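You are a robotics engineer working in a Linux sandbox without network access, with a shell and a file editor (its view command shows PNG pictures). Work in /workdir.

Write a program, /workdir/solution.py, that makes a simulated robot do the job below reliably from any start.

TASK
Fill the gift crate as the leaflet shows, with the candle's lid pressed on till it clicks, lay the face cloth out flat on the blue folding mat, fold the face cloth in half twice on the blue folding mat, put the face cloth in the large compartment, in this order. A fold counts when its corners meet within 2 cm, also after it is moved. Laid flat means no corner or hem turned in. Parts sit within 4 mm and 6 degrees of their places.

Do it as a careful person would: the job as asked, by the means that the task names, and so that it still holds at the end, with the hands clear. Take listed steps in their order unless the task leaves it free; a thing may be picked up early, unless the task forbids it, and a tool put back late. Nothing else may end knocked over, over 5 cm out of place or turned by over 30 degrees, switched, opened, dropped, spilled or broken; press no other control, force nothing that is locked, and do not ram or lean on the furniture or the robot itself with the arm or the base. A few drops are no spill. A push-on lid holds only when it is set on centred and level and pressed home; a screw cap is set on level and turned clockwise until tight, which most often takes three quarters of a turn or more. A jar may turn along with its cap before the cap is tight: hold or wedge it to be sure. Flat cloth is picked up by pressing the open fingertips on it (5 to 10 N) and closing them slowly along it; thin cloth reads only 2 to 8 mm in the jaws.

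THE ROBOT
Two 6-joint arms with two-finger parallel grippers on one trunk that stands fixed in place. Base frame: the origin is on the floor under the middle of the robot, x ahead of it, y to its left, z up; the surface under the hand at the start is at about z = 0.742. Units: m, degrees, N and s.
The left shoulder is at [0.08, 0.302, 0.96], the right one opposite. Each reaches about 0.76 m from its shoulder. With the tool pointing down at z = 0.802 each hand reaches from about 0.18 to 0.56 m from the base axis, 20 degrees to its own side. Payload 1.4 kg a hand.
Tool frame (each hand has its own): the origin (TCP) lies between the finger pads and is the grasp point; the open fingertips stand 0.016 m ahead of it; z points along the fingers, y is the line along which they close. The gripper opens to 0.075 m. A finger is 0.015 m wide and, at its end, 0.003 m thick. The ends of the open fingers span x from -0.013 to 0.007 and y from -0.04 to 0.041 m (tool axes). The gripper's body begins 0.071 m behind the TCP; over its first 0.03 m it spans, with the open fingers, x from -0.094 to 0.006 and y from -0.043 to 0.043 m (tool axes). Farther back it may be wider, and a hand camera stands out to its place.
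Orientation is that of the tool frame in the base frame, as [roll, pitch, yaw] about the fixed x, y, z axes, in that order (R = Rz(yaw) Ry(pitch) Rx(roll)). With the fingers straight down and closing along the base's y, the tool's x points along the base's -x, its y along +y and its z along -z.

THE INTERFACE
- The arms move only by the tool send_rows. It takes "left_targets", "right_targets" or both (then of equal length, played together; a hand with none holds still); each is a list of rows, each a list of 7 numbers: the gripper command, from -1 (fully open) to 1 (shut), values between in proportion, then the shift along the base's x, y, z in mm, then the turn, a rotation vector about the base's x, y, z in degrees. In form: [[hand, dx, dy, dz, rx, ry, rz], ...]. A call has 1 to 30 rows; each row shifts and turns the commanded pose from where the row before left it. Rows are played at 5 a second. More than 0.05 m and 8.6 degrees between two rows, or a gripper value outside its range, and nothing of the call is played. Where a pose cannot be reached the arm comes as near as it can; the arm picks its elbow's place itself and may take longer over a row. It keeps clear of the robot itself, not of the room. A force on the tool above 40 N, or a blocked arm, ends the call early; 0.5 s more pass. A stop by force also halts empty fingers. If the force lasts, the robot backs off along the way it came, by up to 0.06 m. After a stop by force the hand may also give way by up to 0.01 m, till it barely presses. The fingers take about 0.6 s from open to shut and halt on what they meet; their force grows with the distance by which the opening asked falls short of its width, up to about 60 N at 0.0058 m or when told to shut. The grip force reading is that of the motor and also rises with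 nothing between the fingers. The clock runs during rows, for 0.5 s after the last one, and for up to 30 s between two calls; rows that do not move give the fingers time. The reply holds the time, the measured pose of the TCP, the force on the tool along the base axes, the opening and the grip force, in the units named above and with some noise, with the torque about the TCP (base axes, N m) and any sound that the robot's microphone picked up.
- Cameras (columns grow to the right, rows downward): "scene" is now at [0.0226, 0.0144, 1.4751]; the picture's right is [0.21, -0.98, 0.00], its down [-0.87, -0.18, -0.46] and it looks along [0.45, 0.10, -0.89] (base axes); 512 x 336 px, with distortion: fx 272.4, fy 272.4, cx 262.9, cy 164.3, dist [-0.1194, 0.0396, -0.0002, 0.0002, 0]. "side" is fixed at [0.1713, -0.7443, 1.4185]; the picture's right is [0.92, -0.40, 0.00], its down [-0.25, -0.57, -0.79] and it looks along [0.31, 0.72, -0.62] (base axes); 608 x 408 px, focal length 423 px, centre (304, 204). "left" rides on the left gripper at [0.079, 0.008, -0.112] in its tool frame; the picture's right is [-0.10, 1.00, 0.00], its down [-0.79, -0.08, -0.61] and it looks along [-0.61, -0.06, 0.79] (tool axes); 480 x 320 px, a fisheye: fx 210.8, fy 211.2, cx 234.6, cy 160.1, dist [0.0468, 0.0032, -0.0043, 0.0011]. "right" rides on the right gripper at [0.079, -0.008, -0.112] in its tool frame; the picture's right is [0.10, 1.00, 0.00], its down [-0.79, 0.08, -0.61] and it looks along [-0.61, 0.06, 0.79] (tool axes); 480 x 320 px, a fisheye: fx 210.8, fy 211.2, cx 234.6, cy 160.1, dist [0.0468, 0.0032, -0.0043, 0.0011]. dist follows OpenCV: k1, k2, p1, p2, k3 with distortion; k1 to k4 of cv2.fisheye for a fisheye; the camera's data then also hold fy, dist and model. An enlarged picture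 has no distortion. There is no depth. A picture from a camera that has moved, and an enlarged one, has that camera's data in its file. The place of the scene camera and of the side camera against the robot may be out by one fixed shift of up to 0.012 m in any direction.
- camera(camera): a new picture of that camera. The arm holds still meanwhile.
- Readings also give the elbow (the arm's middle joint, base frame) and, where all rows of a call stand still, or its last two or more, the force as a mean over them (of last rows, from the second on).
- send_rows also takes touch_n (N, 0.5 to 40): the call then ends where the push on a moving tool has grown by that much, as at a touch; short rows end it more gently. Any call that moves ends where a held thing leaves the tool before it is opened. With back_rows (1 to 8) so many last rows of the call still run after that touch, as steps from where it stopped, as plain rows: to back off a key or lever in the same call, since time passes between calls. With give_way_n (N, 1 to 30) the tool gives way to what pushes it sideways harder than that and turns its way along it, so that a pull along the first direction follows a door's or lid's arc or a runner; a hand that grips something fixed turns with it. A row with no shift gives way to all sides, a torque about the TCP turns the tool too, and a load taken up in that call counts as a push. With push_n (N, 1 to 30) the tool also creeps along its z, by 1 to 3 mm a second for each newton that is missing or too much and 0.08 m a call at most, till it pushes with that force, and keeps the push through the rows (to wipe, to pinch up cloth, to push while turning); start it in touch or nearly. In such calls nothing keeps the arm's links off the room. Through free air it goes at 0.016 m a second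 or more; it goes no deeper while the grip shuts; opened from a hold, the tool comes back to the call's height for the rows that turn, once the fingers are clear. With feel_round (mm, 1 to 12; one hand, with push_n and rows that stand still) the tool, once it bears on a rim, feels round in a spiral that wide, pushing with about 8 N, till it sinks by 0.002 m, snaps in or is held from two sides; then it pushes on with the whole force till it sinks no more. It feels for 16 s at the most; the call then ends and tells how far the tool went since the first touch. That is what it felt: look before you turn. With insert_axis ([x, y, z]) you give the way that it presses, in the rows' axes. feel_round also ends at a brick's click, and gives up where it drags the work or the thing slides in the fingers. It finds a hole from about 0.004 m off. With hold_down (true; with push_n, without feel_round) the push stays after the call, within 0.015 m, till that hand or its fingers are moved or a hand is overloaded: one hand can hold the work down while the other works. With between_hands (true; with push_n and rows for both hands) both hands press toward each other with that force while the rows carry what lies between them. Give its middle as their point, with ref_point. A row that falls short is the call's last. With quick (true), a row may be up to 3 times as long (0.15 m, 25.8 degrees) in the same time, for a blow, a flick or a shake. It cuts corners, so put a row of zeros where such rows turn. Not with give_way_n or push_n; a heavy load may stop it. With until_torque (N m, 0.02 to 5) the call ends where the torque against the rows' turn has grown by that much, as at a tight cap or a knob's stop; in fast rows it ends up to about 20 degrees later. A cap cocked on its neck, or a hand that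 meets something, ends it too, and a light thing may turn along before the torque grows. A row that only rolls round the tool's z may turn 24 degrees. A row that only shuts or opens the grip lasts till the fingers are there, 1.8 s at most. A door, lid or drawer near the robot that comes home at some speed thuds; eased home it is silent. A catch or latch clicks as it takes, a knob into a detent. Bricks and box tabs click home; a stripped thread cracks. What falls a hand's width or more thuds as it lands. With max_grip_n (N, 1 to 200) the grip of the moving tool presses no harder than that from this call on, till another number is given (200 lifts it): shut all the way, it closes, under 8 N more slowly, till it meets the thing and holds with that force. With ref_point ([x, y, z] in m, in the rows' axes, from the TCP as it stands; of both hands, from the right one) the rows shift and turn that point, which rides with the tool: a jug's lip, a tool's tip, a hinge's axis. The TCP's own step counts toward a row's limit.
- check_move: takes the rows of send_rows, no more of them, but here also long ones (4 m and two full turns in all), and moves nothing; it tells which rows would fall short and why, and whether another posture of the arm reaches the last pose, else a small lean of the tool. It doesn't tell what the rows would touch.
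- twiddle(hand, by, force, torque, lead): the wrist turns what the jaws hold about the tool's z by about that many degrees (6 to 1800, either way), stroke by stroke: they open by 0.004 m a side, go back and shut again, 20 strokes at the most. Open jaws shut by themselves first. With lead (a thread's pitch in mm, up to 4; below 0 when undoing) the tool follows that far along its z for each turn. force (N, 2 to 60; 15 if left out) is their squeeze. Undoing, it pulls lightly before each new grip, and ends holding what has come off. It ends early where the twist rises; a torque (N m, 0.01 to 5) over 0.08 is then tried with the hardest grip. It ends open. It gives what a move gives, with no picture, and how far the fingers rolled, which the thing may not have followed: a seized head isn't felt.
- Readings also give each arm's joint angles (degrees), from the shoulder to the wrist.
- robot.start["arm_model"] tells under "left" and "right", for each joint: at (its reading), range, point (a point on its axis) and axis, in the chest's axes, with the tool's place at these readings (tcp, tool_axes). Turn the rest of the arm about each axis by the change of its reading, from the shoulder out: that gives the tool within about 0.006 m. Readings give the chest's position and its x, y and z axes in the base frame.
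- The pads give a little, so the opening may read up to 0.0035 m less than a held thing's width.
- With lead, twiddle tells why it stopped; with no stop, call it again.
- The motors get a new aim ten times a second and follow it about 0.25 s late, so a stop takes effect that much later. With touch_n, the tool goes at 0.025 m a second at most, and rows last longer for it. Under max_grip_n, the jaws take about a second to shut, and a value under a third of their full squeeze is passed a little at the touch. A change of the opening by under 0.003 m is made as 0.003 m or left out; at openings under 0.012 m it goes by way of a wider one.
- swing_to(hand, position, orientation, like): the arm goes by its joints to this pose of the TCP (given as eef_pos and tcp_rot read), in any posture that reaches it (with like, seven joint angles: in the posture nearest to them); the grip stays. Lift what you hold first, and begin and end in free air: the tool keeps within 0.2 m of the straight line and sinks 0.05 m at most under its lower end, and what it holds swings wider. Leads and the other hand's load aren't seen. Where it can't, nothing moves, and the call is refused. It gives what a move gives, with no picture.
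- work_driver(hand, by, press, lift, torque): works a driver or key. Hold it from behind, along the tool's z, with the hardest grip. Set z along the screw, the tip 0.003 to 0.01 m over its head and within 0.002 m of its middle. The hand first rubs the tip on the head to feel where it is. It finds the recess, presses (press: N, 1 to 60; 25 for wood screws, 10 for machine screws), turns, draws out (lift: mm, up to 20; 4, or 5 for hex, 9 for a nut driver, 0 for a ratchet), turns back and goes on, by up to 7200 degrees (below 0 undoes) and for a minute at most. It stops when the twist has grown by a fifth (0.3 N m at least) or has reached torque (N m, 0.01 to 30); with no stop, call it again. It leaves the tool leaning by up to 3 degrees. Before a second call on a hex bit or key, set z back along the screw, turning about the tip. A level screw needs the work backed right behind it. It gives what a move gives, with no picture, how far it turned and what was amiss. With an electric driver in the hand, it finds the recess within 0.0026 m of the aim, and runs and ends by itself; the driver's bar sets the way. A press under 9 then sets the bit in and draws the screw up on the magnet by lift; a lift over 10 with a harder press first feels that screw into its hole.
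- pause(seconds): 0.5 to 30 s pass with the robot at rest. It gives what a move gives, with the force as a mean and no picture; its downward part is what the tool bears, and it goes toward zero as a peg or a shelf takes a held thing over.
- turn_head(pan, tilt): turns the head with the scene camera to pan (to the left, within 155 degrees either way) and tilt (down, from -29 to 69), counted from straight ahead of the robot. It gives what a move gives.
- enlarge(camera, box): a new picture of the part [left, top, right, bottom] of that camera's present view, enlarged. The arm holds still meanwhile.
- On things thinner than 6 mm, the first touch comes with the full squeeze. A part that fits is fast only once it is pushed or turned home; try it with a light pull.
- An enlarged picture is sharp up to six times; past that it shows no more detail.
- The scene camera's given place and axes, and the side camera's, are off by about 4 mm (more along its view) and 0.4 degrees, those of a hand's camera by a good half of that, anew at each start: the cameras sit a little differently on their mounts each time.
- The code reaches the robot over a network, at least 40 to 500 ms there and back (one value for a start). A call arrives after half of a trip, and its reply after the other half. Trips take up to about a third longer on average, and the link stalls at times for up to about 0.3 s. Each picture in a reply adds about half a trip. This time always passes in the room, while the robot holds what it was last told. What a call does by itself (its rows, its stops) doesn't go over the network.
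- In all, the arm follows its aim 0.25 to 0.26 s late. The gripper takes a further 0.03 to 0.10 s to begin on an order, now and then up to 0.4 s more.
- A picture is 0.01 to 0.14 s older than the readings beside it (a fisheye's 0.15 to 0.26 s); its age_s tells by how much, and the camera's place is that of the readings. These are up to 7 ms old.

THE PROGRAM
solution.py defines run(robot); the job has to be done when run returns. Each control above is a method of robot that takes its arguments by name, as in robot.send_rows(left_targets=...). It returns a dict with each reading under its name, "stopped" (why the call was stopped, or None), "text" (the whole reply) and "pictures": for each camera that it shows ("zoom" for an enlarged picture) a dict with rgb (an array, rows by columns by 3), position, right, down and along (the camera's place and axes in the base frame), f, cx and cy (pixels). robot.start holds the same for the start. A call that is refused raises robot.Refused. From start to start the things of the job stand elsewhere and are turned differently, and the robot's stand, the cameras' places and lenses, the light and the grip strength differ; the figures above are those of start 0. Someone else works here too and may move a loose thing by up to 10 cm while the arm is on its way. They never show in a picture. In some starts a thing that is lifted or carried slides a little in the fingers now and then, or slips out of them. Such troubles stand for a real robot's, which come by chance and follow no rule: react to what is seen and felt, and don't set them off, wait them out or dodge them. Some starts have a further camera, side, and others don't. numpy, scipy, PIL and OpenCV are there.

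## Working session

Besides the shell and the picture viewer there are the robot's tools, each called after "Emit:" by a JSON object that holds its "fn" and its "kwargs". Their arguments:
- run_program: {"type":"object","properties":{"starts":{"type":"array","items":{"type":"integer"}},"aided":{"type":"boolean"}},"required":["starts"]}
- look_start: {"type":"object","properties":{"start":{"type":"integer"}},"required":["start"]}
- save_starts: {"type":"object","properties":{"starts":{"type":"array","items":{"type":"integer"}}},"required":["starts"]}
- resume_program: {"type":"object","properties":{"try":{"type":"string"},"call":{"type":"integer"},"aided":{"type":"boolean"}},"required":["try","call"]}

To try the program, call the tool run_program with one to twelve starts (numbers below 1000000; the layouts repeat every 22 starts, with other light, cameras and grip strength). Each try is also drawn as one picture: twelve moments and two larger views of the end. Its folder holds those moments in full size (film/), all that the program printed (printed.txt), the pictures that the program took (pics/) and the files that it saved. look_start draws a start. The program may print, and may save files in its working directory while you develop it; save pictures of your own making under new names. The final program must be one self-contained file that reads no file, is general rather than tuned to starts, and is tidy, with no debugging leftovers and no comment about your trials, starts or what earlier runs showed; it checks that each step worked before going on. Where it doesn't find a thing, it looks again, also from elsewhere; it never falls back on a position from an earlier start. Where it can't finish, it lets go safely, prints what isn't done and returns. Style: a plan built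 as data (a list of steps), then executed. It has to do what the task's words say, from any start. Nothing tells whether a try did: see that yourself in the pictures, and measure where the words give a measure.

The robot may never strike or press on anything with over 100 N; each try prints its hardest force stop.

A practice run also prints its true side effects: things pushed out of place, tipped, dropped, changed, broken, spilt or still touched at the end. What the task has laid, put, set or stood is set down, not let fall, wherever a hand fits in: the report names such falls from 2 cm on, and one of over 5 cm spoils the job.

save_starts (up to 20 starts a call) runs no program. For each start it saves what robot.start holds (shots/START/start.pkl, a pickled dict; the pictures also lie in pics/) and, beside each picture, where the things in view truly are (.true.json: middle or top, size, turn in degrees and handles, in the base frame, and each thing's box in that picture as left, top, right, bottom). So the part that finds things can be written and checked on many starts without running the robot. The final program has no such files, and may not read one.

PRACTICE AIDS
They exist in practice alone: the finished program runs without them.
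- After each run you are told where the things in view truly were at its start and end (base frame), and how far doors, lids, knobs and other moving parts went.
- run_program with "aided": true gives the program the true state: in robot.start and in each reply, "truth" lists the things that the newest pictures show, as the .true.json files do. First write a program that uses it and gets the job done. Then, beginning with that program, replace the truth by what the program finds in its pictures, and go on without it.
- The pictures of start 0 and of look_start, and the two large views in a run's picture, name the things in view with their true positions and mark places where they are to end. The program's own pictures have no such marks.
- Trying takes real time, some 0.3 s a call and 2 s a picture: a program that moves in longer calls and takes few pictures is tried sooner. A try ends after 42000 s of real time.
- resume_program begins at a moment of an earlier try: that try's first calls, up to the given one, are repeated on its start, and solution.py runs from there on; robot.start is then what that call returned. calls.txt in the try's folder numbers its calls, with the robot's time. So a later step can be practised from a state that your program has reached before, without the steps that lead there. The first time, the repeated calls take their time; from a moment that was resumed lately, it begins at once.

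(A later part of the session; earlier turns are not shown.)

```bash
cd /workdir && cat src/g_crate.py
```

```text
# ---------------------------------------------------------------- filling the crate

@dataclass
class Fit:
    """Where a part belongs in its host's frame, how deep its seat is, how the hand may be tilted, the way in,
    and the force in newtons that presses it home.

    Each point of the way says how far the part's low edge is ahead of the side of the mouth and how deep in it,
    in millimetres, and the part's slant and yaw in degrees. The low edge dips in short of that side and is pushed
    against it, which the soft wrist allows; then the part is brought level.
    """
    host: str
    place: Pose
    depth: float
    tilts: tuple
    way: tuple
    force: float = 8


FITS = {
    "divider": Fit("crate", level((0.066, 0, CRATE_FLOOR), 90), 0.040, (-20, 30),
                   ((-2, 6, 5, 0), (6, 7, 5, 0), (6, 9, 1.5, 0), (6, 10, -1, 0),
                    (6, 11, -1.5, 1.2), (6, 12, -2, -1.2), (3, 15, -1, 0))),
    "insert": Fit("crate", level((0.1022, 0, CRATE_FLOOR), -90), 0.040, (0, 45),
                  ((-4, 6, 5, 0), (4, 7, 5, 0), (4, 9, 1.5, 0), (3, 13, -1, 0))),
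    "lid": Fit("candle", Pose((0, 0, 0.0365)), 0.0075, (15, 35), ((-3, 3.5, -12, 0), (1, 4.5, -12, 0), (2, 4.5, -4, 0), (1, 5.5, 0, 0)), 28),
    **{name: Fit("insert", Pose((x / 1000, 0, 0.012)), 0.014, (30, 40),
                 ((-0.15 * radius, 3.5, 18, 0), (2, 5.5, 18, 0), (3, 5.5, 18, 0), (3, 8, 0, 0)), 28 if name == "candle" else 8)
       for name, (x, radius) in HOLES.items()}}

GRIP_FORCE = 40
CRATE_LEEWAY = 0.043


class Packer:
    """Puts the parts in their places. The right hand seats them; what it can't take as it lies goes by way of the mat."""

    def __init__(self, bench):
        self.bench, self.rig, self.parts = bench, bench.rig, bench.parts
        self.presses = self.slides = self.failures = 0
        self.crate_spot = self.carry = None

    def pack(self, name):
        part, trouble = self.parts[name], None
        self.crate_spot = self.crate_spot or self.parts["crate"].pose
        self.rig.snapped, self.presses, self.slides, self.failures = False, 0, 0, 0
        for _ in range(20):
            try:
                if trouble:
                    self.free_hands()
                    self.bench.find(self.parts["crate"])
                    self.bench.find(part, self.goal(part), mistrust=0.04 * min(self.failures - 1, 4))
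                trouble = None
                if not self.is_home(part):
                    self.advance(part)
                if self.is_home(part):
                    part.seated_in = self.parts[FITS[name].host]
                    if part.round:
                        part.pose = self.goal(part).at_height(part.pose.p[2])
                    return
            except Failed as failure:
                trouble, self.failures = failure, self.failures + 1
                print(f"{name}: {trouble}")
        raise trouble or Failed(f"the {name} does not sit in its place")

    def goal(self, part):
        fit = FITS[part.name]
        return self.parts[fit.host].pose @ fit.place

    def entering(self, part, goal, onward, ahead, dip, slant, yaw=0):
        """The part's pose at a point of its way into the goal."""
        fit = FITS[part.name]
        turn = about(UP, yaw) @ about(np.cross(UP, onward), slant)
        edge = onward * part.half[0] * np.sign(fit.way[0][2])
        return Pose(goal.p + (fit.depth - dip / 1000) * UP + ahead / 1000 * onward + edge - turn @ edge, turn @ goal.R)

    def entries(self, part, goal):
        """The part's poses right over the goal, ready to enter it with one or the other end first."""
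        ways = [self.parts["crate"].pose.R[:, 0]] * 2 if part.round else [goal.R[:, 0], -goal.R[:, 0]]
        return stack([self.entering(part, goal, onward, 0, -10, FITS[part.name].way[0][2]) for onward in ways])

    def is_home(self, part):
        off, top = self.goal(part).inv() @ part.pose, 2 * part.middle
        if part.name == "lid":
            return self.rig.snapped and norm(off.p) < 0.009
        turn = 0 if part.round else abs(wrap(off.yaw, 180 if part.name == "divider" else 360))
        return norm(off(top) - top) < 0.0045 and abs(off.p[2]) < 0.0035 and max(off.lean, turn) < 4

    def stages(self, part):
        """Poses on a free spot of the mat that both hands reach well."""
        mat, things = self.bench.mat, self.bench.things(part)
        spots = mat([(x, y, 0) for x in np.arange(-0.11, 0.1, 0.02) for y in np.arange(-0.1, 0.1, 0.02)])
        room = np.min([thing.distance(spots + 0.01 * UP) for thing in things], 0)
        spot = spots[np.argmin(norm(spots[:, :2] - (0.37, 0)) - 3 * np.minimum(room, 0.11))]
        poses = [level(spot, yaw) for yaw in ([0] if part.round else range(0, 360, 60))]
        if part.round and part.fallen:
            poses += [part.resting(spot, pose.R) for pose in resting_poses(part, True)[::4]]
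        return poses

    def advance(self, part):
        """Takes the part one stretch toward its place, or first slides what is out of reach nearer."""
        bench, fit, crate = self.bench, FITS[part.name], self.parts["crate"]
        off = self.goal(part).inv() @ part.pose
        # the candle sits so tight that pulling it out again would take the insert along
        if part.round and norm(off.p[:2]) < 0.005 and off.p[2] < 0.7 * fit.depth and (self.presses < 2 or part.name == "candle"):
            self.press(part)
            return
        planner = Planner(part, bench.arms, bench.things(part), self.failures)
        if self.slide(crate, partial(self.cost_with_crate_at, part)) or self.slide(part, planner.cost_to_take):
            return
        if part.name == "divider" and part.fallen:
            self.stand_up(part, planner.hand_over())
            return
        goal = self.goal(part)
        carry = self.carry = planner.carry(goal, self.entries(part, goal), fit.tilts, self.stages(part))
        if carry is None:
            self.drag(part)
            return
        self.pick(part, carry)
        self.presses = self.failures = 0
        if carry.final:
            self.seat(carry.arm, self.parts[fit.host].pose.inv() @ carry.place)
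        else:
            self.set_down(carry.arm, carry.place)

    def cost_with_crate_at(self, part, pose):
        """How hard it is to seat the part with the crate at this pose. At full stretch a hand presses outward as well as down."""
        crate, arm = self.parts["crate"], self.bench.arms["right"]
        moved, candle = pose.p - self.crate_spot.p, pose @ FITS["insert"].place @ FITS["candle"].place
        if norm(moved) > CRATE_LEEWAY and pose is not crate.pose:
            return np.inf
        cost = pose.angle_to(crate.pose) / 3 + 200 * max(0, moved[1]) + 300 * max(0, norm((candle.p - arm.chain.base)[:2]) - 0.535)
        if part.name == "divider":
            goal = pose @ FITS[part.name].place
            cost += Planner(part, self.bench.arms, []).rate("right", goal, self.entries(part, goal))[0].min()
        return cost

    def approach(self, arm, part, grip, width):
        """Brings the hand over the grip and finds the part anew with the hand's own camera."""
        tool = part.pose @ grip
        centres, radii, _ = HAND_BALLS[arm.hand]
        rise = part.pose(part.hull)[:, 2].max() + 0.015 - (tool(centres)[:, 2] - radii).min()
        self.bench.hover(arm, tool.raised(max(rise, 0.03)), width)
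        view = self.rig.look(arm.hand, part.pose(part.hull) if part.round else None, 0.02)
        askew = np.abs(part.pose.R[2]).max() < 0.998
        leeway = doubt(4, 4 if part.round else 2, 3 if askew else 0.3, 2 * part.shows_yaw(part.pose))
        if not self.bench.accept(part, track(view, part, part.pose, leeway, self.bench.things())):
            raise Failed(f"the {part.name} is no longer where it was")
        tool = part.pose @ grip
        self.rig.guide(arm, [tool.raised(max(rise - 0.01, 0.02)), tool], ease=3)
        if norm(arm.pose.p - tool.p) > 0.007:
            raise Failed(f"the hand did not get to the {part.name}")

    def slide(self, part, cost_at):
        """Draws the part over the table with shut fingertips, if that brings it into easier reach."""
        mat = Part("mat", "mat", [box(*1000 * MAT_HALF, (-5, 0))], pose=self.bench.mat)
        plan = plan_slide(part, self.bench.arms, self.bench.things(part) + [mat], cost_at, 3 * max(0.3, 1 + self.slides - self.failures))
        if plan is None:
            return False
        self.slides += 1
        arm, tool, shift, end = plan
        self.approach(arm, part, part.pose.inv() @ tool, 0.0)
        tool, way, steps = arm.aim, unit(shift), np.arange(0.003, 0.03, 0.001)
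        gaps = hand_clearance(arm, stack([tool.shifted((step - 0.003) * way) for step in steps]), 0, [part])[0]
        bearing_down = tool.raised(-HOOKS[part.name][2])
        drawn = bearing_down.shifted(shift + steps[np.argmax(gaps <= 0)] * way)
        self.rig.guide(arm, [bearing_down, drawn], 0.03 if part.round else 0.07, rows=2)
        short, eased = np.clip((drawn.p - arm.pose.p) @ way, 0, 0.015), drawn.shifted(-0.006 * way)
        self.rig.guide(arm, [drawn.shifted(short * way)] * 2 + [eased, eased.at_height(tool.p[2] + 0.035)], 0.07, rows=2)
        start = part.pose
        self.bench.settle(part, end)
        self.bench.find(part, start)
        return True

    def drag(self, part):
        """Shuts the jaws on a fallen part, even askew, and drags it toward the free spot of the mat."""
        plan = part.round and plan_drag(part, self.bench.arms, self.bench.things(part), self.stages(part)[0].p)
        if not plan:
            raise Failed(f"there is no way to take the {part.name} as it lies")
        arm, width, tool, shift = plan
        self.approach(arm, part, part.pose.inv() @ tool, width)
        self.rig.grip({arm.hand: 0.0}, max_grip_n=GRIP_FORCE)
        self.rig.guide(arm, [arm.aim.raised(0.003), arm.aim.shifted(shift + 0.003 * UP)], 0.07, ease=2)
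        self.rig.grip({arm.hand: width})
        self.rig.guide(arm, arm.aim.raised(0.05))
        self.bench.settle(part, part.pose.shifted(shift))
        self.bench.find(part)

    def stand_up(self, part, carries):
        """Takes the lying divider by its edges, passes it to the other hand in the air, and stands it on the mat."""
        if carries is None:
            raise Failed(f"there is no way to take the {part.name} as it lies")
        bench, (giving, taking) = self.bench, carries
        giver, taker = giving.arm, taking.arm
        self.carry = replace(giving, place=Pose(R=about(EX, 90 * np.sign(part.pose.R[2, 1]))))
        self.pick(part, replace(giving, grip=giving.grip.shifted(-0.003 * part.pose.R[2])))
        bench.hover(giver, giving.place @ giver.held.inv())
        self.measure_load(giver, self.rig.look(giver.hand), 3, slack=3)
        self.rig.guide(giver, giving.place @ giver.held.inv(), ease=2)
        part.pose = giver.pose @ giver.held
        tool = part.pose @ taking.grip
        bench.travel({giver.hand: giver.aim, taker.hand: tool.shifted(-0.06 * tool.R[:, 2])}, {taker.hand: 0.045})
        self.rig.guide(taker, tool, ease=3)
        self.seize(part, taking)
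        self.carry, giver.load = taking, None
        self.rig.grip({giver.hand: FULL_OPENING})
        self.rig.guide(giver, giver.aim.shifted(-0.05 * giver.aim.R[:, 2]))
        bench.travel({taker.hand: taker.aim})
        self.put_aside(taker)
        bench.find(part)

    def pick(self, part, carry):
        self.approach(carry.arm, part, carry.grip, carry.hold.width + carry.hold.spare)
        self.seize(part, carry)

    def seize(self, part, carry):
        arm, hold = carry.arm, carry.hold
        self.rig.grip({arm.hand: 0.0}, max_grip_n=GRIP_FORCE)
        if not max(hold.width - 0.008, 0.0015) < arm.opening < hold.width + 0.004:
            raise Failed(f"the jaws did not close on the {part.name}")
        # the jaws centre the part and turn it square to themselves
        slack = (part.pose @ carry.grip).twist_to(arm.pose) * (1, 0, 1, 0, 1, 0)
        arm.load, arm.held = part, carry.grip.nudged(slack).inv()

    def measure_load(self, arm, view, leeway, slack=0.8):
        """Finds how the load truly lies in the jaws. It can slide along the pads and turn about their normal."""
        part, axes = arm.load, arm.pose.R
        if arm.opening < 0.0015:
            raise Failed(f"the {part.name} has slipped out of the jaws")
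        guess = arm.pose @ arm.held
        swing = np.r_[np.cross(axes[:, 1], guess(part.middle) - arm.pose.p), axes[:, 1]] * np.radians(1)
        freedoms = np.array([np.r_[axes[:, 0], 0, 0, 0] / 1000, np.r_[axes[:, 2], 0, 0, 0] / 1000, swing])
        slack = doubt(slack, slack, 0.6 * slack, 0 if part.round else slack)
        near, far = (track(view, part, guess, freedoms.T @ np.diag(np.square(sizes)) @ freedoms + slack, self.bench.things())
                     for sizes in (np.multiply(leeway, (1, 1, 1.5)), np.minimum(np.multiply(leeway, (3, 3, 9)), 9)))
        sighting = far if far.quality > near.quality + 0.12 else near
        if sighting.quality > 0.4:
            arm.held = arm.pose.inv() @ sighting.pose
        part.pose = arm.pose @ arm.held

    def sight(self, arm, place, leeway, host=None):
        """Measures the load in the jaws, and the host under it. Returns whether the host is where it was."""
        part, things, found = arm.load, self.bench.things(), True
        hull = (arm.pose @ arm.held)(part.hull)
        around = place.p + np.array([(x, y, 0.012) for x in (-0.025, 0.025) for y in (-0.045, 0.045)])
        view = self.rig.look(arm.hand, np.r_[hull, around] if part.round else None, 0.01)
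        edge_on = part.name == "divider"
        self.measure_load(arm, view, 0 if edge_on else leeway)
        if host:
            uncertainty = doubt(1.5 * leeway, 0.75 * leeway, 0.2, 0 if host.round else leeway / 2)
            sighting = track(view, host, host.pose, uncertainty, things)
            if sighting.quality < SURE:
                farther = track(view, host, host.pose, uncertainty + doubt(5, 0, 2 * host.round, 0), things)
                sighting = farther if farther.quality > max(sighting.quality, LIKELY) + 0.12 else sighting
            found = sighting.quality > LIKELY
            if found:
                crate = self.parts["crate"]
                self.bench.settle(crate, crate.pose.shifted(sighting.pose.p - host.pose.p))
                self.bench.settle(host, sighting.pose)
        if edge_on:
            view = self.rig.look("scene", np.r_[hull, place(part.hull)], 0.04)
            if host and found:
                view.pose = host.pose @ track(view, host, host.pose, doubt(2, 0, 0, 0.5), things).pose.inv() @ view.pose
            self.measure_load(arm, view, max(leeway, 1.5), slack=0.3 if host else 1.5)
        return found

    def set_down(self, arm, place):
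        self.bench.hover(arm, place.raised(0.02) @ arm.held.inv())
        self.sight(arm, place, 1.5)
        self.rig.guide(arm, [place.raised(height) @ arm.held.inv() for height in (0.012, -0.0005)], 0.05, ease=2)
        self.let_go(arm)

    def let_go(self, arm):
        """Opens the jaws as far as there is room, and rises clear of what they held."""
        part, tool = arm.load, arm.pose
        part.pose, arm.load = tool @ arm.held, None
        widths = np.minimum(arm.opening + np.array([0.016, 0.012, 0.009, 0.006]), FULL_OPENING)
        things = self.bench.things() if part.holes else self.bench.things(part)
        room = hand_clearance(arm, stack([tool] * len(widths)), widths, things)[0]
        self.rig.grip({arm.hand: widths[np.argmax(np.minimum(room, 0.001))]})
        self.rig.guide(arm, tool.raised(part.pose(part.hull)[:, 2].max() + 0.01 - tool(TIP)[2]))

    def free_hands(self):
        """After a mishap: sets down what is still held, and lifts both hands clear."""
        self.rig.call("pause", seconds=0.5)
        for arm in self.bench.arms.values():
            if arm.load and arm.opening < 0.0015:
                arm.load.pose, arm.load = None, None
            if not arm.load and arm.width == 0:
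                self.rig.grip({arm.hand: min(arm.opening + 0.012, FULL_OPENING)})
            if arm.pose.p[2] < 0.88:
                self.rig.move({arm.hand: arm.aim.raised(0.88 - arm.pose.p[2])}, 0.12)
            self.rig.take_bearings(arm)
        for arm in self.bench.arms.values():
            if arm.load:
                self.put_aside(arm)

    def put_aside(self, arm):
        """Sets the load down on the free spot of the mat, the same way up as it was to be carried."""
        spot = self.stages(arm.load)[0].p
        places = stack([arm.load.resting(spot, about(UP, yaw) @ self.carry.place.R) for yaw in range(0, 360, 10)])
        costs = awkwardness(arm, places @ arm.held.inv(), arm.opening + 0.016, self.bench.things(arm.load), 0.02)
        self.set_down(arm, places[costs.argmin()])

    def seat(self, arm, place):
        """Lines the load up by eye over its place in the host's frame, and works it in from a slant."""
        part, fit, rig = arm.load, FITS[arm.load.name], self.rig
        host, rear = self.parts[fit.host], self.parts["crate"].pose.R[:, 0]
        onward = rear if part.round else (host.pose @ place).R[:, 0] * (1 if arm.held.R[0, 0] > 0 else -1)
        back, _, slant, _ = fit.way[0]

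        def tool(*point):
            return self.entering(part, host.pose @ place, onward, *point) @ arm.held.inv()

        def sunk():
            self.sight(arm, host.pose @ place, 1 if part.round else 2, None if host.round else host)
            off = (host.pose @ place).inv() @ part.pose
            high = off.p[2] + (0 if part.round else np.abs(off.R[2, :2]) @ part.half[:2])
            return (fit.depth - high) * (norm(off.p[:2]) < 0.008)

        self.bench.hover(arm, tool(back, -18, slant))
        if not self.sight(arm, host.pose @ place, 2, host):
            raise Failed(f"the {host.name} is no longer where it was")
        for attempt in range(6):
            last = stack([tool(0, 1000 * fit.depth - 3, 0)])
            if arm.margin(last)[0] < 0.3 or np.min(hand_clearance(arm, last, arm.opening, self.bench.things(part))) < -0.0035:
                raise Failed(f"the {part.name} has shifted too far in the jaws")
            aside = 0.0004 * attempt * direction(137 * attempt)
            for _ in range(3):
                rig.guide(arm, tool(back, -5, slant).shifted(aside), 0.06, ease=3)
                rig.come_to_rest(arm)
                self.sight(arm, host.pose @ place, 0.7, host)
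                if norm((part.pose.p - tool(back, -5, slant)(arm.held.p) - aside)[:2]) < 0.0015:
                    break
            rig.guide(arm, [tool(*point).shifted(aside) for point in fit.way], 0.04, rows=2, rest=1)
            if sunk() > (0.002 if host.round else 0.003):
                bias = (0.0005 * onward + 0.0012 * rear) * (not host.round)
                rig.guide(arm, tool(0, 1000 * fit.depth + 1.5, 0).shifted(bias), 0.05, ease=2)
                if sunk() > max(fit.depth - 0.006, 0.003):
                    break
            rig.guide(arm, arm.aim.raised(tool(0, -10, 0).p[2] - arm.aim.p[2]), 0.08, ease=2)
            self.sight(arm, host.pose @ place, 2, host)
        else:
            raise Failed(f"the {part.name} did not go in")
        self.let_go(arm)
        if host.round:
            self.press(part)
        else:
            self.inspect(part)

    def press(self, part):
        """Presses on the part's top with shut fingertips, toward its high side."""
        arm = self.bench.arms["right"]
        top = part.pose(2 * part.middle) - 0.07 * at_height(part.pose.R[:, 2], 0)
        out = bearing(top - arm.chain.base)
        axes = [attitude(out, tilt, roll) for tilt in range(10, 41, 5) for roll in range(-90, 91, 30)]
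        tools = stack([Pose(top - R @ TIP, R) for R in axes])
        things = self.bench.things(part, self.parts["candle"])
        tool = tools[np.argmin(awkwardness(arm, tools.raised(-0.008), 0, things, 0.03) + 20 * tools.R[:, 2, 2])]
        self.approach(arm, part, part.pose.inv() @ tool, 0.0)
        tool = arm.aim
        self.rig.play({arm.hand: []}, 12, push_n=FITS[part.name].force + min(2 * self.presses, 2), insert_axis=[0, 0, -1])
        self.presses += 1
        self.rig.move({arm.hand: arm.aim.at_height(tool.p[2] + 0.05)}, 0.1)
        self.rig.take_bearings(arm)
        self.inspect(part)

    def review(self, part):
        """Finds how the part and all that it sits in truly lie; returns whether the part shows."""
        guesses, lean = [level(at_height(part.pose.p, TABLE_Z), part.pose.yaw)], 0
        if part.name in FITS:
            self.review(self.parts[FITS[part.name].host])
            goal = self.goal(part)
            guesses, lean = ([guesses[0].at_height(goal.p[2])], 0) if part.seated_in else ([goal, part.pose], 1.5)
        if part.round and part.seated_in:
            return True
        return self.bench.accept(part, self.bench.close_look(part, guesses, doubt(2.5, lean, lean, 0 if part.round else 1)))

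    def inspect(self, part):
        self.bench.travel({})
        if not self.review(part):
            raise Failed(f"the {part.name} is not seen in its place")

    def confirm(self):
        """Checks that all that was packed still shows in its place."""
        crate, things = self.parts["crate"], self.bench.things()
        self.bench.find(crate)
        view = self.rig.look("scene", crate.pose(crate.hull), 0.035)
        astray = [part.name for part in map(self.parts.get, FITS) if track(view, part, part.pose, doubt(1.5, 1.5, 1, 0), things).quality < 0.33]
        if astray:
            raise Failed("out of place: " + ", ".join(astray))
```

```bash
cd /workdir && cat src/e_plan.py && cat src/j_main.py
```

```text
# ---------------------------------------------------------------- planning

TIP = np.array([0.003, 0.0, 0.0145])
TRUNK_X, TRUNK_Z = 0.168, 0.9

# sections of a finger in the tool's axes, in millimetres: z, front x, back x, thickness
FINGER = ((14.5, 6, -3, 2.5), (9, 7, -8.5, 4), (4, 7, -13, 5), (-3, 7, -20, 6), (-11, 7, -27, 8),
          (-20, 9, -36, 11), (-30, 11, -46, 17), (-40, 14, -60, 24), (-55, 18, -88, 31))


def hand_balls(hand):
    """Balls that cover the shut hand: their centres, their radii, and how they move as the jaws open."""
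    balls = [(x, side * thick / 2, z, thick / 2, side / 2) for z, front, back, thick in FINGER
             for x in np.linspace(back + thick / 2.5, front - thick / 2.5, 5) for side in (-1, 1)]
    balls += [(-44 + 40 * np.cos(angle), 38 * np.sin(angle), -81, 10, 0) for angle in np.arange(14) * np.pi / 7]
    balls += [(-44, 0, z, 34, 0) for z in (-105, -145, -185)] + [(x, 0, -126, 9, 0) for x in (10, 35, 60)]
    balls += [(84, y - 8 * SIDE[hand], -124, 15, 0) for y in (-7, 7)]
    balls = np.array(balls, float)
    centres = balls[:, :3] / 1000
    return centres, balls[:, 3] / 1000 + 0.025 * np.maximum(norm(centres) - 0.03, 0), balls[:, 4:] * EY


HAND_BALLS = {hand: hand_balls(hand) for hand in HANDS}


def gaps_to(things, points, radii):
    """How far each ball is from the nearest of the things, up to 0.03."""
    radii = np.broadcast_to(radii, points.shape[:-1])
    gaps = np.full(radii.shape, 0.03)
    for thing in things:
        near = (np.abs(thing.pose.local(points) - thing.middle) - thing.half).max(-1) < radii + 0.03
        gaps[near] = np.minimum(gaps[near], thing.distance(points[near]) - radii[near])
    return gaps


def hand_clearance(arm, poses, widths, things):
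    """For each tool pose, the least gap of the fingers to the things, and of the rest of the hand also to table and trunk."""
    centres, radii, opens = HAND_BALLS[arm.hand]
    points = poses(centres + np.reshape(widths, (-1, 1, 1)) * opens)
    gaps, ends = gaps_to(things, points, radii), centres[:, 2] > -0.025
    x, z = points[..., 0] - arm.errors[9], points[..., 2]
    room = np.minimum(z - MAT_Z, np.maximum(x - TRUNK_X, z - TRUNK_Z)) - radii
    return gaps[:, ends].min(1), np.minimum(gaps, room)[:, ~ends].min(1)


def hand_gaps(poses):
    """For each pair of tool poses, given by hand, how near the two hands come to each other."""
    left, right = (poses[hand](HAND_BALLS[hand][0]) for hand in HANDS)
    return (norm(left[:, :, None] - right[:, None]) - HAND_BALLS["left"][1][:, None] - HAND_BALLS["right"][1]).min((1, 2))


def awkwardness(arm, poses, widths, things, rise):
    """A cost for each tool pose: infinite where the arm can't hold it and rise from it, or the hand has no room."""
    margin = np.minimum(arm.margin(poses), arm.margin(poses.raised(rise)))
    costs, fine = np.full(len(margin), np.inf), margin > 0.3
    if fine.any():
        poses = poses[fine]
        fingers, body = hand_clearance(arm, poses, np.broadcast_to(widths, fine.shape)[fine], things)
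        twist = np.abs(arm.chain.inverse(poses)[0] - arm.chain.limits.mean(1))[:, 4:].sum(1)
        costs[fine] = np.where((fingers > -0.001) & (body > -0.002), 0, np.inf) + 0.25 * twist ** 2 + (
            np.exp(-margin[fine, None] / (4, 16)).sum(1) * 2 + 4 * np.exp(-fingers / 0.002) + 6 * np.exp(-body / 0.006))
    return costs


def fingertips_at(point, heading, tilt, roll=0.0):
    """The tool's pose with the fingertips at the point, set forward so that the pads bear right above it."""
    axes = attitude(heading, tilt, roll)
    return Pose(point + 0.00019 * np.clip(tilt - 21, -34, 34) * direction(heading) - axes @ TIP, axes)


@dataclass
class Hold:
    """The tool's pose and tilt in a part's frame, the width between the jaws, and how much wider they may open."""
    tool: Pose
    tilt: float
    width: float
    spare: float
    cost: float


def hold_at(point, heading, tilt, width, spare, cost):
    """A hold from lengths in millimetres."""
    return Hold(fingertips_at(np.array(point) / 1000, heading, tilt), tilt, width / 1000, spare / 1000,
                cost + ((tilt - 15) / 40) ** 2)


# where round parts may be taken: height of the fingertips, width there, and a cost for a poor grip
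GRIPS = {"shower gel": ((70.5, 18.6, 0.6), (46, 28, 0), (36, 28, 0.3)),
         "lotion": ((70.5, 18.6, 0.6), (46, 28, 0), (36, 28, 0.3)),
         "lip balm": ((58, 18, 0.6), (50, 18, 0), (36, 18, 0.3)),
         "bath salts": ((53, 34, 0.8), (47, 34, 0), (34, 34, 0.3)),
         "candle": ((38, 35.2, 3), (28, 38, 0.6), (24, 38, 0)),
         "lid": ((6.5, 39.2, 1.5), (4, 39.2, 0))}

# where shut fingertips take hold of a part to slide it over the table, how far it may be slid, and how far they bear down
HOOKS = {"crate": ([(-0.106, 0, 0.030), (-0.106, 0.075, 0.030)], 0.042, 0.0),
         "divider": ([(-0.106, 0, 0.026), (0.106, 0, 0.026)], 0.12, 0.004),
         "insert": ([(x / 1000, 0, 0.020) for x, radius in HOLES.values() if radius > 12], 0.12, 0.0),
         "lid": ([(x / 1000, 0, 0.013) for x in (8, 0, -8, -14)], 0.06, 0.012)}


# the divider is held by its faces while it stands, and by its edges while it lies
FACE_HOLDS = [hold_at((x, 0, 34), 0, tilt, 6, 22, ((x + 35) / 15) ** 2) for x in range(-50, 41, 15) for tilt in range(-40, 51, 10)]
EDGE_HOLDS = [hold_at((x, 0, z), heading, tilt, 52, spare, ((abs(x) - 55) / 20) ** 2 + 0.2 * z + (20 - spare) / 4)
              for x in (-80, -65, -50, -35, 35, 50, 65, 80) for z in (-5, 2) for heading in (0, 180)
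              for tilt in range(-10, 61, 10) for spare in (12, 20)]


def holds_of(part):
    """The ways to hold the part, and the turns that leave it looking the same."""
    tilts = range(-10, 71, 5)
    if part.round:
        tilts = range(-175, 181, 5) if part.fallen else tilts
        holds = [hold_at((0, 0, z), 0, tilt, width, 16, cost) for z, width, cost in GRIPS[part.name] for tilt in tilts]
        return holds, range(0, 360, 10)
    if part.name == "divider" and part.fallen:
        side = np.sign(part.pose.R[2, 1])
        underside = Pose(part.middle - side * part.half[1] * EY, about(EX, -90 * side))
        holds = [replace(hold, tool=underside @ hold.tool) for hold in EDGE_HOLDS]
        return [hold for hold in holds if (part.pose @ hold.tool)(TIP)[2] > TABLE_Z - 0.001], (0,)
    if part.name == "divider":
        return FACE_HOLDS, (0, 180)
    webs, tilts = ((-56.4, 12, 1.5), (-8, 32, 0), (46.4, 11, 1)), np.r_[0:30:5, 30:56:2.5]
    return ([hold_at((x, 0, 16), heading, tilt, width, 14, cost)
             for x, width, cost in webs for heading in (-90, 90) for tilt in tilts[tilts <= 45]]
            + [hold_at((x, 0, 12), heading, tilt, 52, 18, (x / 70) ** 2)
               for x in range(-75, 76, 25) for heading in (0, 180) for tilt in tilts]), (0,)


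@dataclass
class Carry:
    """One carry of a part: the arm, its hold, the tool's pose in the part's frame, and where the part goes."""
    arm: Arm
    hold: Hold
    grip: Pose
    place: Pose
    final: bool


class Planner:
    """Rates the ways to take and place one part among the other things. After failed tries it favours other holds."""

    def __init__(self, part, arms, things, failures=0):
        self.part, self.arms, self.things = part, arms, things
        holds, turns = holds_of(part)
        centres, radii, _ = HAND_BALLS["right"]
        self.holds = [hold for hold in holds if (part.distance(part.pose(hold.tool(centres))) > radii)[centres[:, 2] < -0.07].all()]
        self.grips = (stack([level((0, 0, 0), turn) for turn in turns] * len(self.holds))
                      @ stack([hold.tool for hold in self.holds for _ in turns]))
        self.tilts = np.array([hold.tilt for hold in self.holds])
        self.widths, self.spares, self.costs = np.repeat(
            [(hold.width, hold.spare, hold.cost / 2) for hold in self.holds], len(turns), 0).T
        self.costs += np.clip(failures - 1, 0, 3) * (np.random.default_rng(failures).random(len(self.costs)) < 0.93)

    def rate(self, hand, pose, entries=None):
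        """For each hold, the least cost and the grip that has it, with the part at the pose.

        A pose in a seat comes with the two poses from which the part enters it, with one or the other end first.
        """
        even = np.abs((pose @ self.grips).R[:, 2, 1]) < (0.12 if self.part.round else 0.7)
        arm, grips, widths, costs = self.arms[hand], self.grips[even], self.widths[even], np.where(even, self.costs, np.inf)
        if entries is None:
            costs[even] += awkwardness(arm, pose @ grips, widths + self.spares[even], self.things, 0.02)
        else:
            tools = entries[np.int_(grips.R[:, 0, 0] <= 0)] @ grips
            costs[even] += (awkwardness(arm, pose @ grips, widths + 0.004, self.things, 0)
                            + awkwardness(arm, tools, widths, self.things, 0.012) + np.clip(14 - arm.margin(tools), 0, 9) / 2)
        costs = costs.reshape(len(self.holds), -1)
        return costs.min(1), self.grips[np.arange(len(costs)) * costs.shape[1] + costs.argmin(1)]

    def cost_to_take(self, pose):
        return min(self.rate(hand, pose)[0].min() for hand in HANDS)

    def carry(self, goal, entries, tilts, stages):
        """The first carry on the cheapest way to the goal, or None.

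        The part may be retaken at the stages; its last hold should be tilted within the given span.
        """
        poses = [self.part.pose] + stages
        rated = [{hand: self.rate(hand, pose) for hand in HANDS} for pose in poses]
        seat = self.rate("right", goal, entries)
        seat[0][:] += 2 * np.abs(self.tilts - np.clip(self.tilts, *tilts))
        best = [(np.inf, None)] * len(poses)
        for i in list(range(len(poses))) * 2 + [0]:
            ends = [(hand, poses[j], rated[j][hand], best[j][0] + 2)
                    for j in range(1, len(poses)) for hand in HANDS if j != i]
            for hand, pose, (costs, grips), onward in [("right", goal, seat, 0.0)] + ends:
                totals = rated[i][hand][0] + costs + onward
                k = totals.argmin()
                if totals[k] < best[i][0]:
                    grip = rated[i][hand][1][k]
                    place = pose @ grips[k] @ grip.inv()
                    best[i] = totals[k], Carry(self.arms[hand], self.holds[k], grip, place, pose is goal)
        return best[0][1]

    def hand_over(self):
        """The carry that takes the lying divider up by its edges, and the one with which the other hand takes it over; or None."""
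        part, holds = self.part, [hold for hold in FACE_HOLDS if hold.cost < 1.5]
        grips = stack([level((0, 0, 0), turn) @ hold.tool for hold in holds for turn in (0, 180)])
        places = stack([Pose((x, 0, 0.88), about(UP, yaw) @ about(EX, roll * np.sign(part.pose.R[2, 1])))
                        for x in (0.36, 0.42) for yaw in range(0, 360, 20) for roll in (20, 45, 70)])
        best, least = None, np.inf
        for giver, taker in (self.arms.values(), reversed(self.arms.values())):
            taking, edge_grips = self.rate(giver.hand, part.pose)
            receiving = np.array([awkwardness(taker, places @ grip, 0.04, [], 0.04) + holds[j // 2].cost for j, grip in enumerate(grips)])
            for i in np.argsort(taking)[:20]:
                gaps = hand_gaps({giver.hand: stack([edge_grips[i]]), taker.hand: grips})
                costs = (taking[i] + awkwardness(giver, places @ edge_grips[i], FULL_OPENING, [], 0.04) + receiving
                         + np.where(gaps > 0.055, 0, np.inf)[:, None])
                j, k = np.unravel_index(costs.argmin(), costs.shape)
                if costs[j, k] < least:
                    least, best = costs[j, k], (Carry(giver, self.holds[i], edge_grips[i], places[k], False),
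                                                Carry(taker, holds[j // 2], grips[j], Pose(), False))
        return best


def trail(part, hook, shift):
    """The poses that the part slides through when its hook is drawn by the shift. Wedged in a hole, it turns little."""
    pose, inertia = part.pose, (part.half[0] ** 2 + part.half[1] ** 2) * (1.5 if part.holes else 0.25)
    for _ in range(12):
        lever = at_height(pose(hook) - pose(part.middle), 0) * (not part.round)
        turn = np.cross(lever, shift / 12) / (inertia + lever @ lever)
        pose = Pose(pose.p + shift / 12 + lever - rotation(turn) @ lever, rotation(turn) @ pose.R)
        yield pose


def least_room(part, things):
    """How near the part may come to the things as it is slid: hardly nearer than it is, if they are close already."""
    gap = gaps_to(things, part.pose(part.hull), 0).min()
    return min(0.006, gap - 0.001, 1.5 * gap)


def plan_slide(part, arms, things, cost_at, gain):
    """The arm, first tool pose, shift and end of a slide that lowers cost_at by at least the gain, or None."""
    hooks, farthest, down = HOOKS.get(part.name, ([], 0, 0))
    arm = min(arms.values(), key=lambda arm: norm(part.pose.p - arm.chain.base))
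    room, best, least = least_room(part, things), None, cost_at(part.pose) - gain
    for hook in hooks if least > 2 else []:
        out = bearing(part.pose(hook) - arm.chain.base)
        tools = stack([fingertips_at(part.pose(hook), out, tilt, roll)
                       for tilt in np.arange(0, 76, 2.5) for roll in (-110, -90, -65, -45, 0, 45, 65, 90, 110)])
        first = awkwardness(arm, tools, 0, things, 0.03)
        tools, first = tools[first < np.inf], first[first < np.inf]
        outward = unit(at_height(part.pose(hook) - part.pose(part.middle), 0))
        ways = [-outward] if part.name == "divider" else [way for way in map(direction, range(90, 271, 18))
                                                          if part.name != "crate" or way @ outward > 0.92]
        for way in ways if len(first) else []:
            for step, pose in enumerate(trail(part, hook, farthest * way), 1):
                if gaps_to(things, pose(part.hull), 0).min() < room:
                    break
                if step % 3 == 0:
                    shift = way * farthest * step / 12
                    costs = first + sum(awkwardness(arm, tools.shifted(shift * s - down / 2 * UP), 0, things, 0) for s in (0.5, 1))
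                    total = costs.min() / 6 + step / 12 + cost_at(pose)
                    if total < least:
                        best, least = (arm, tools[costs.argmin()], shift, pose), total
        if best and part.round:
            break
    return best


def plan_drag(part, arms, things, spot):
    """The arm, the width of its jaws, the tool's pose and the shift that take the part by its middle nearer to the spot, or None."""
    middle, hull, room = part.pose(part.middle), part.pose(part.hull), least_room(part, things)
    shifts = [length * direction(angle) for length in (0.04, 0.08, 0.12) for angle in range(0, 360, 30)]
    shifts = [shift for shift in shifts if norm(middle + shift - spot) < norm(middle - spot)
              and gaps_to(things, hull + np.linspace(0 * shift, shift, 9)[:, None], 0).min() > room]
    best, least = None, np.inf
    for arm, width in product(arms.values(), np.linspace(2 * part.half[0] + 0.012, FULL_OPENING, 3)):
        axes = np.array([attitude(bearing(middle - arm.chain.base) + turn, tilt, roll)
                         for turn in (-30, 0, 30) for tilt in range(0, 66, 5) for roll in range(-120, 121, 15)])
        tips = middle + 0.004 * axes[:, :, 2]
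        tools = Pose(tips - axes @ TIP, axes)[tips[:, 2] - np.abs(axes[:, 2, 1]) * width / 2 > MAT_Z]
        skew = np.abs(tools.R[:, :, 1] @ part.pose.R[:, 2])
        first = awkwardness(arm, tools, width, things + [part], 0.03) + 8 * skew * np.sqrt(1 - skew ** 2 + 1e-9)
        tools, first = tools[np.argsort(first)[:12]], np.sort(first)[:12]
        for shift in shifts if (first < np.inf).any() else []:
            costs = first + 30 * norm(middle + shift - spot)
            costs += sum(awkwardness(arm, tools.shifted(shift * s), width, things, 0.03) for s in (0.5, 1)) / 4
            if costs.min() < least:
                best, least = (arm, width, tools[costs.argmin()], shift), costs.min()
    return best


@dataclass
class Station:
    """A point of a stroke with cloth.

    It gives the place of the fingertips (the lower one's height), the bearing from the inner to the outer finger,
    how far the tips lean that way, by how many degrees these two may give, the width of the jaws,
    and the hand's best tilt about the line between the fingers, with its leeway.
    """
    point: np.ndarray
    facing: float
    lean: float = 0.0
    give: tuple = (30, 30)
    width: float = 0.004
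    tilt: tuple = (20, 35)


def plan_stroke(arm, stations, things):
    """The cost and the tool's poses of the way that keeps closest to the stations; the cost is infinite if there is none."""
    def turns(axis, angles):
        return np.array([about(axis, angle) for angle in angles])

    def clear(a, b):
        centres, radii, _ = HAND_BALLS[arm.hand]
        body, way = centres[:, 2] < -0.07, stack([a.toward(b, share) for share in np.linspace(0, 1, 9)])
        return gaps_to(things, way(centres[body]), radii[body]).min() > 0.007

    def follow(heading):
        total, poses, before = 0.0, [], None
        for station in stations:
            spans = [np.linspace(-give, give, 7 if give else 1) for give in station.give] + [np.arange(-20, 60, 7.5)]
            axes = (turns(UP, station.facing + spans[0])[:, None, None] @ turns(-EY, station.lean + spans[1])[:, None]
                    @ np.array([attitude(heading, tilt) for tilt in spans[2]])).reshape(-1, 3, 3)
            choices = np.stack(np.meshgrid(*spans, indexing="ij"), -1).reshape(-1, 3)
            tools = Pose(station.point - axes @ TIP + np.abs(axes[:, 2, 1:2]) * station.width / 2 * UP, axes)
            costs = awkwardness(arm, tools, station.width, things, -0.006)
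            costs += norm((choices - (0, 0, station.tilt[0])) / (25, 25, station.tilt[1])) ** 2
            costs += 0 if before is None else norm((choices - before) / 25) ** 2
            best = next((i for i in np.argsort(costs)[:40] if clear(poses[-1] if poses else tools[i].raised(0.07), tools[i])), None)
            if best is None or costs[best] == np.inf:
                return np.inf, poses
            total, before = total + costs[best], choices[best]
            poses.append(tools[best])
        return total / len(stations), poses

    return min(map(follow, (-90, 90)), key=lambda way: way[0])


def plan_way(arm, target, things):
    """Tool poses, a row apart, of the lowest way to the target that keeps the hand and its load clear."""
    def between(a, b, stride):
        q_a, q_b = arm.joints_for(a)[0], arm.joints_for(b)[0]
        middle = arm.pose_at((q_a + q_b) / 2)
        length = max(max(norm(end.p - middle.p), end.angle_to(middle) / 175) for end in (a, b))
        return [arm.pose_at(q) for q in np.linspace(q_a, q_b, int(2 * length / stride + 1.95))]

    start, width = arm.aim, max(arm.opening, 0.06 * (arm.load is None))
    for lift in np.arange(0, 0.2, 0.015):
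        a, b = (end.at_height(max(end.p[2], min(start.p[2], target.p[2]) + lift)) for end in (start, target))
        poses = stack(between(a, b, 0.015))
        gap = np.min(hand_clearance(arm, poses, width, things))
        if arm.load:
            points = poses(arm.held(arm.load.hull))
            gap = min(gap, gaps_to(things, points, 0.004).min(), points[..., 2].min() - MAT_Z)
        if gap > 0.014 and poses.p[:, 2].min() > MAT_Z + 0.025:
            break
    return [pose for ends in ((start, a), (a, b), (b, target)) for pose in between(*ends, 0.04)[1:]]


# ---------------------------------------------------------------- the job

GIFTS = ("lip balm", "lotion", "shower gel", "candle", "bath salts")
SETBACKS = 6


@dataclass
class Step:
    """A step of the job. Its action checks its own result; if that fails, the job goes on so many steps back."""
    words: str
    action: callable
    back: int = 0


def make_plan(bench, packer, folder):
    return [
        Step("calibrate the cameras and arms on the folding mat", bench.calibrate),
        Step("find the crate and what goes in it", bench.survey),
        Step("slide the divider into its slots", partial(packer.pack, "divider")),
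        Step("lay the cork insert behind the divider", partial(packer.pack, "insert")),
        Step("find the gifts again", bench.survey),
        *(Step(f"stand the {name} in its hole", partial(packer.pack, name)) for name in GIFTS),
        Step("press the lid on the candle till it clicks", partial(packer.pack, "lid")),
        Step("lay the face cloth out flat on the mat", folder.spread),
        Step("fold the face cloth in half", partial(folder.fold, 1), back=1),
        Step("fold the face cloth in half again", partial(folder.fold, 2), back=2),
        Step("put the face cloth in the large compartment", folder.stow, back=3),
        Step("make sure that the crate is still filled as the leaflet shows", packer.confirm),
    ]


def run(robot):
    bench = Bench(robot)
    packer, folder = Packer(bench), Folder(bench)
    plan, done, setbacks = make_plan(bench, packer, folder), 0, 0
    while done < len(plan) and setbacks < SETBACKS:
        step = plan[done]
        try:
            step.action()
            done += 1
        except Exception as failure:
            print(f"Could not {step.words}: {failure}")
            done, setbacks = done - step.back, setbacks + 1
            try:
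                packer.free_hands()
                bench.travel({})
            except Exception as failure:
                print(f"Could not clear the hands: {failure}")
    print("Not done: " + "; ".join(step.words for step in plan[done:]) if done < len(plan) else "All steps are done.")
```

```bash
cd /workdir && cat dev/instr.py && cat dev/askew.py && cat dev/fitp.py && cat dev/sum.sh dev/lg.sh && ls runs | tail -30 && df -h /workdir | tail -1
```

```text
"""dev logging by monkeypatching"""
from rig import *
NAMES={'crate':'gift crate','divider':'crate divider','insert':'cork insert','shower gel':'shower gel bottle','lotion':'lotion bottle','lip balm':'lip balm stick','bath salts':'bath salts jar','candle':'travel candle','lid':'candle lid'}
def instrument(S,rec,ctx):
    log=rec.log; S.print=lambda *a:log('PRINT',*a); tf=open('tracks.pkl','wb')
    mm=lambda v:(np.asarray(v)*1000).round(1)
    def verr(part,pose):
        t=rec.truth.get(NAMES[part.name]); b=ctx.get('bench')
        if t is None or b is None: return ''
        off=np.array(rec.truth['blue folding mat']['top']); p=b.mat.local(pose(part.middle))+off
        y='' if part.round else ' yaw %.1f'%S.wrap(pose.yaw-b.mat.yaw-t['yaw']-90*(part.name=='crate'),180)
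        return 'err %s%s lean %.1f/%s'%(mm(p-t['centre']),y,pose.lean,t['tilt'])
    tr=S.track
    def track(view,part,guess,unc,others=()):
        s=tr(view,part,guess,unc,others)
        if not ctx.get('quiet'):
            log('   track',part.name,'q %.2f'%s.quality,'moved',mm(s.pose(part.middle)-guess(part.middle)),'%.1f°'%guess.angle_to(s.pose),verr(part,s.pose))
            pickle.dump(dict(n=getattr(view,'n',None),cam=getattr(view,'cam',None),gains=getattr(view,'g',1),view=(view.pose.p,view.pose.R),part=part.name,guess=(guess.p,guess.R),unc=unc,pose=(s.pose.p,s.pose.R),q=s.quality,others={o.name:(o.pose.p,o.pose.R) for o in others if o.pose is not None}),tf); tf.flush()
        return s
    S.track=track
    sp=S.spot
    def spot(view,part,others,upright):
        ctx['quiet']=1; s=sp(view,part,others,upright); ctx['quiet']=0
        if s and s.quality>.4: log('   spot',part.name,'q %.2f'%s.quality,verr(part,s.pose))
        return s
    S.spot=spot
    fp=S.fit_patch
    def fit_patch(view,part,*a):
        ctx['quiet']=1; s=fp(view,part,*a); ctx['quiet']=0; log('   patch q %.2f'%s.quality,verr(part,s.pose)); return s
    S.fit_patch=fit_patch
    def safe(hook,*a,**k):
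        try: hook and hook(*a,**k)
        except Exception as e: log('HOOKERR',repr(e))
    def wrapm(cls,name,pre=None,post=None):
        f=getattr(cls,name)
        def g(self,*a,**k):
            safe(pre,self,*a,**k)
            r=f(self,*a,**k)
            safe(post,r,self,*a,**k)
            return r
        setattr(cls,name,g)
    def tag(v,self,camera,*a,**k): v.n=rec.n; v.cam=camera; v.g=self.gains[camera]
    wrapm(S.Rig,'look',post=tag)
    def st(r,self,arm,pose,*a,**k):
        pose=pose[-1] if isinstance(pose,list) else pose
        log('   guide',arm.hand[0],'z %.4f off'%pose.p[2],mm(arm.pose.p-pose.p),np.degrees(S.rotvec(arm.pose.R@pose.R.T)).round(1),'F',arm.force.round(),'o',arm.opening)
    wrapm(S.Rig,'guide',post=st)
    wrapm(S.Rig,'grip',post=lambda r,self,w,*a,**k:log('   grip',{h:(round(float(x),4),self.arms[h].opening,self.reply.get(h+'_grasp_force')) for h,x in w.items()}))
    def lag(r,self,t,*a,**k):
        for h in t: a=self.arms[h]; log('   travel',h[0],t[h].p.round(3),'m %.1f'%a.margin(t[h]),'lag',np.degrees(a.chain.inverse(a.command)[0]-a.chain.inverse(a.reading)[0]).round(2),'o',a.opening)
    wrapm(S.Bench,'travel',post=lag)
    def att(T): return 'hd %.0f tilt %.0f'%(S.bearing(np.cross(T.R[:,1],S.UP)),np.degrees(np.arctan2(-T.R[2,0],-T.R[2,2])))
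    wrapm(S.Packer,'pick',pre=lambda self,part,c:log(' PICK',part.name,c.arm.hand,att(part.pose@c.grip),'->',att(c.place@c.grip),'tip',mm(c.hold.tool(S.TIP)),'w',c.hold.width,'final',c.final))
    for n in('seat','set_down','free_hands','let_go','press','stand_up','seize'): wrapm(S.Packer,n,pre=lambda *a,n=n,**k:log(' '+n.upper()))
    def rel(r,self,arm,place,lee,host=None):
        if host: o=self.goal(arm.load).inv()@arm.load.pose; log('   rel',mm(self.goal(arm.load).R@o.p),'lean %.1f'%o.lean,'' if arm.load.round else 'yaw %.1f'%S.wrap(o.yaw,180))
    wrapm(S.Packer,'sight',post=rel)
    wrapm(S.Rig,'come_to_rest',pre=lambda self,a:print(a.hand[0],*a.sense,*np.degrees(a.lag).round(3),*np.degrees(a.sense*a.friction).round(3),*mm(a.pose.p-a.aim.p),file=open('lags.txt','a')))
    wrapm(S.Bench,'find',pre=lambda self,p,*a,**k:log(' FIND',p.name))
    wrapm(S.Packer,'pack',pre=lambda self,n:log('PACK',n),post=lambda r,self,n:log('HOME',n,mm((self.goal(self.parts[n]).inv()@self.parts[n].pose).p),{k:v for k,v in rec.truth.get(NAMES[n],{}).items() if k not in('name','size','box')}))
    ps=S.plan_slide
    def plan_slide(part,*a):
        r=ps(part,*a)
        if r: log(' SLIDE',part.name,r[0].hand,mm(part.pose.local(r[1](S.TIP))),r[1].R[:,2].round(2),mm(r[2]),'to',r[3].p.round(3),round(r[3].yaw))
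        return r
    S.plan_slide=plan_slide
    return wrapm
"""offline: find a dropped part in the saved tiles"""
from job import *
from show import sheet
def scene(d):
    d='/workdir/runs/'+d.replace('_','_start'); C=calls(d); fs=sorted(glob.glob(d+'/state_*.pkl'),key=lambda f:int(f.split('_')[-1][:-4]))
    b,_,truth,n=pickle.load(open(fs[0],'rb'))
    def view(c):
        cam=c[1]['camera']; p=unpack(c[2])['pictures']; v=View(p.get('zoom',p.get(cam)),b.rig.gains[cam])
        if cam!='scene': a=pickle.load(open(fs[1],'rb'))[0].arms[cam]; v.pose=a.camera; return v
        return b.rig.place_camera(cam,v)
    V=[view(c) for c in C if c[2].get('n',0)>n and c[2]['pictures']]
    return b,truth,V
def err(b,truth,part,pose):
    t=truth[NAMES[part.name]]; off=np.array(truth['blue folding mat']['top']); z=pose(part.hull)[:,2]
    return 'err %s z %s lean %.0f/%s'%(((b.mat.local(pose(part.middle))+off-t['centre'])*1000).round(),((np.array([z.min(),z.max()])-t['foot_top_z'])*1000).round(),pose.lean,t['tilt'])
def draw(v,part,pose,things):
    im=(np.clip(v.rgb,0,1)*255).astype(np.uint8).copy()
    for p in v.project(part.edges(pose,v.pose.p,[t for t in things if t is not part])[0]): cv2.circle(im,tuple(int(x) for x in np.rint(p)),1,(255,0,0),-1)
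    return im
if __name__=='__main__':
    name=os.environ.get('P','divider'); ims=[]
    for d in sys.argv[1:]:
        b,truth,V=scene(d); part=b.parts[name]; part.pose=None; t=time.process_time()
        s=S.best_of(S.spot(v,part,b.things(),False) for v in V[:6])
        print(d,'spot',s and 'q %.2f '%s.quality+err(b,truth,part,s.pose),'cpu %.1f'%(time.process_time()-t))
        if s: ims.append((d,draw(V[6],part,s.pose,b.things())))
    sheet(ims,'/workdir/view/a.png',4,380,250)
from askew import *
ims=[]; name=os.environ.get('P','divider')
for d in sys.argv[1:]:
    b,truth,V=scene(d); part=b.parts[name]; part.pose=None; b.fixtures["holder"].holes=[box(50,7,(5,30))]; th=b.things(); oth=[o for o in th if o.name!='crate']; t=time.process_time()
    res=[]
    for fallen in (False,True):
        M=sorted((m for v in V[:6] for m in matches(v,part,oth,fallen)),key=lambda m:-m[0])
        if not M: continue
        s=fit_patch(V[6],part,M[0][1],th); res.append(s)
        print(d,int(fallen),'score %.2f q %.3f n %d'%(M[0][0],s.quality,s.points),err(b,truth,part,s.pose),'cpu %.1f'%(time.process_time()-t))
    ims.append((d,draw(V[6],part,best_of(res).pose,th)))
sheet(ims,'/workdir/view/a.png',4,380,250)
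# sum.sh RUN [pattern]: one-screen digest of a batch
for d in /workdir/runs/$1_start*; do echo "== ${d##*start}: $(grep -E "${2:-PRINT|  ! |SLIDE|HOME|QUIT|Traceback|Error}" $d/log.txt | sed -E 's/HOME ([a-z ]+) \[.*/+\1/; s/(SLIDE [a-z]+).*/\1/; s/; the commanded pose is now the measured one//; s/send_rows//; s/ +/ /g' | cut -c1-130 | tr '\n' ' ')"; done
# lg.sh 014_23 from to [exclude]; of two fits of one part in one picture only the better is shown
awk -F'[][ ]' -v a=$2 -v b=$3 '$2>=a && $2<=b' /workdir/runs/${1/_/_start}/log.txt | grep -vE "${4:-NOTHING}" | sed -E 's/ +/ /g; s/\[ /[/g; s/ \]/]/g; s/([ [-])0\./\1./g; s/^\[([0-9]+) [0-9]+s\]/\1/; s/ lag \[[^]]*\]//; s/\.([] ])/\1/g; s/track //; s/moved //; s/guide //' | cut -c1-130
036_start470
036_start471
036_start472
036_start474
036_start477
036_start479
037_start484
037_start485
037_start486
037_start487
037_start488
037_start489
037_start490
037_start491
037_start492
037_start493
037_start494
037_start495
038_start484
038_start485
038_start486
038_start487
038_start488
038_start489
038_start490
038_start491
038_start492
038_start493
038_start494
038_start495
/dev/vda        252G   42G   41G  51% /
```

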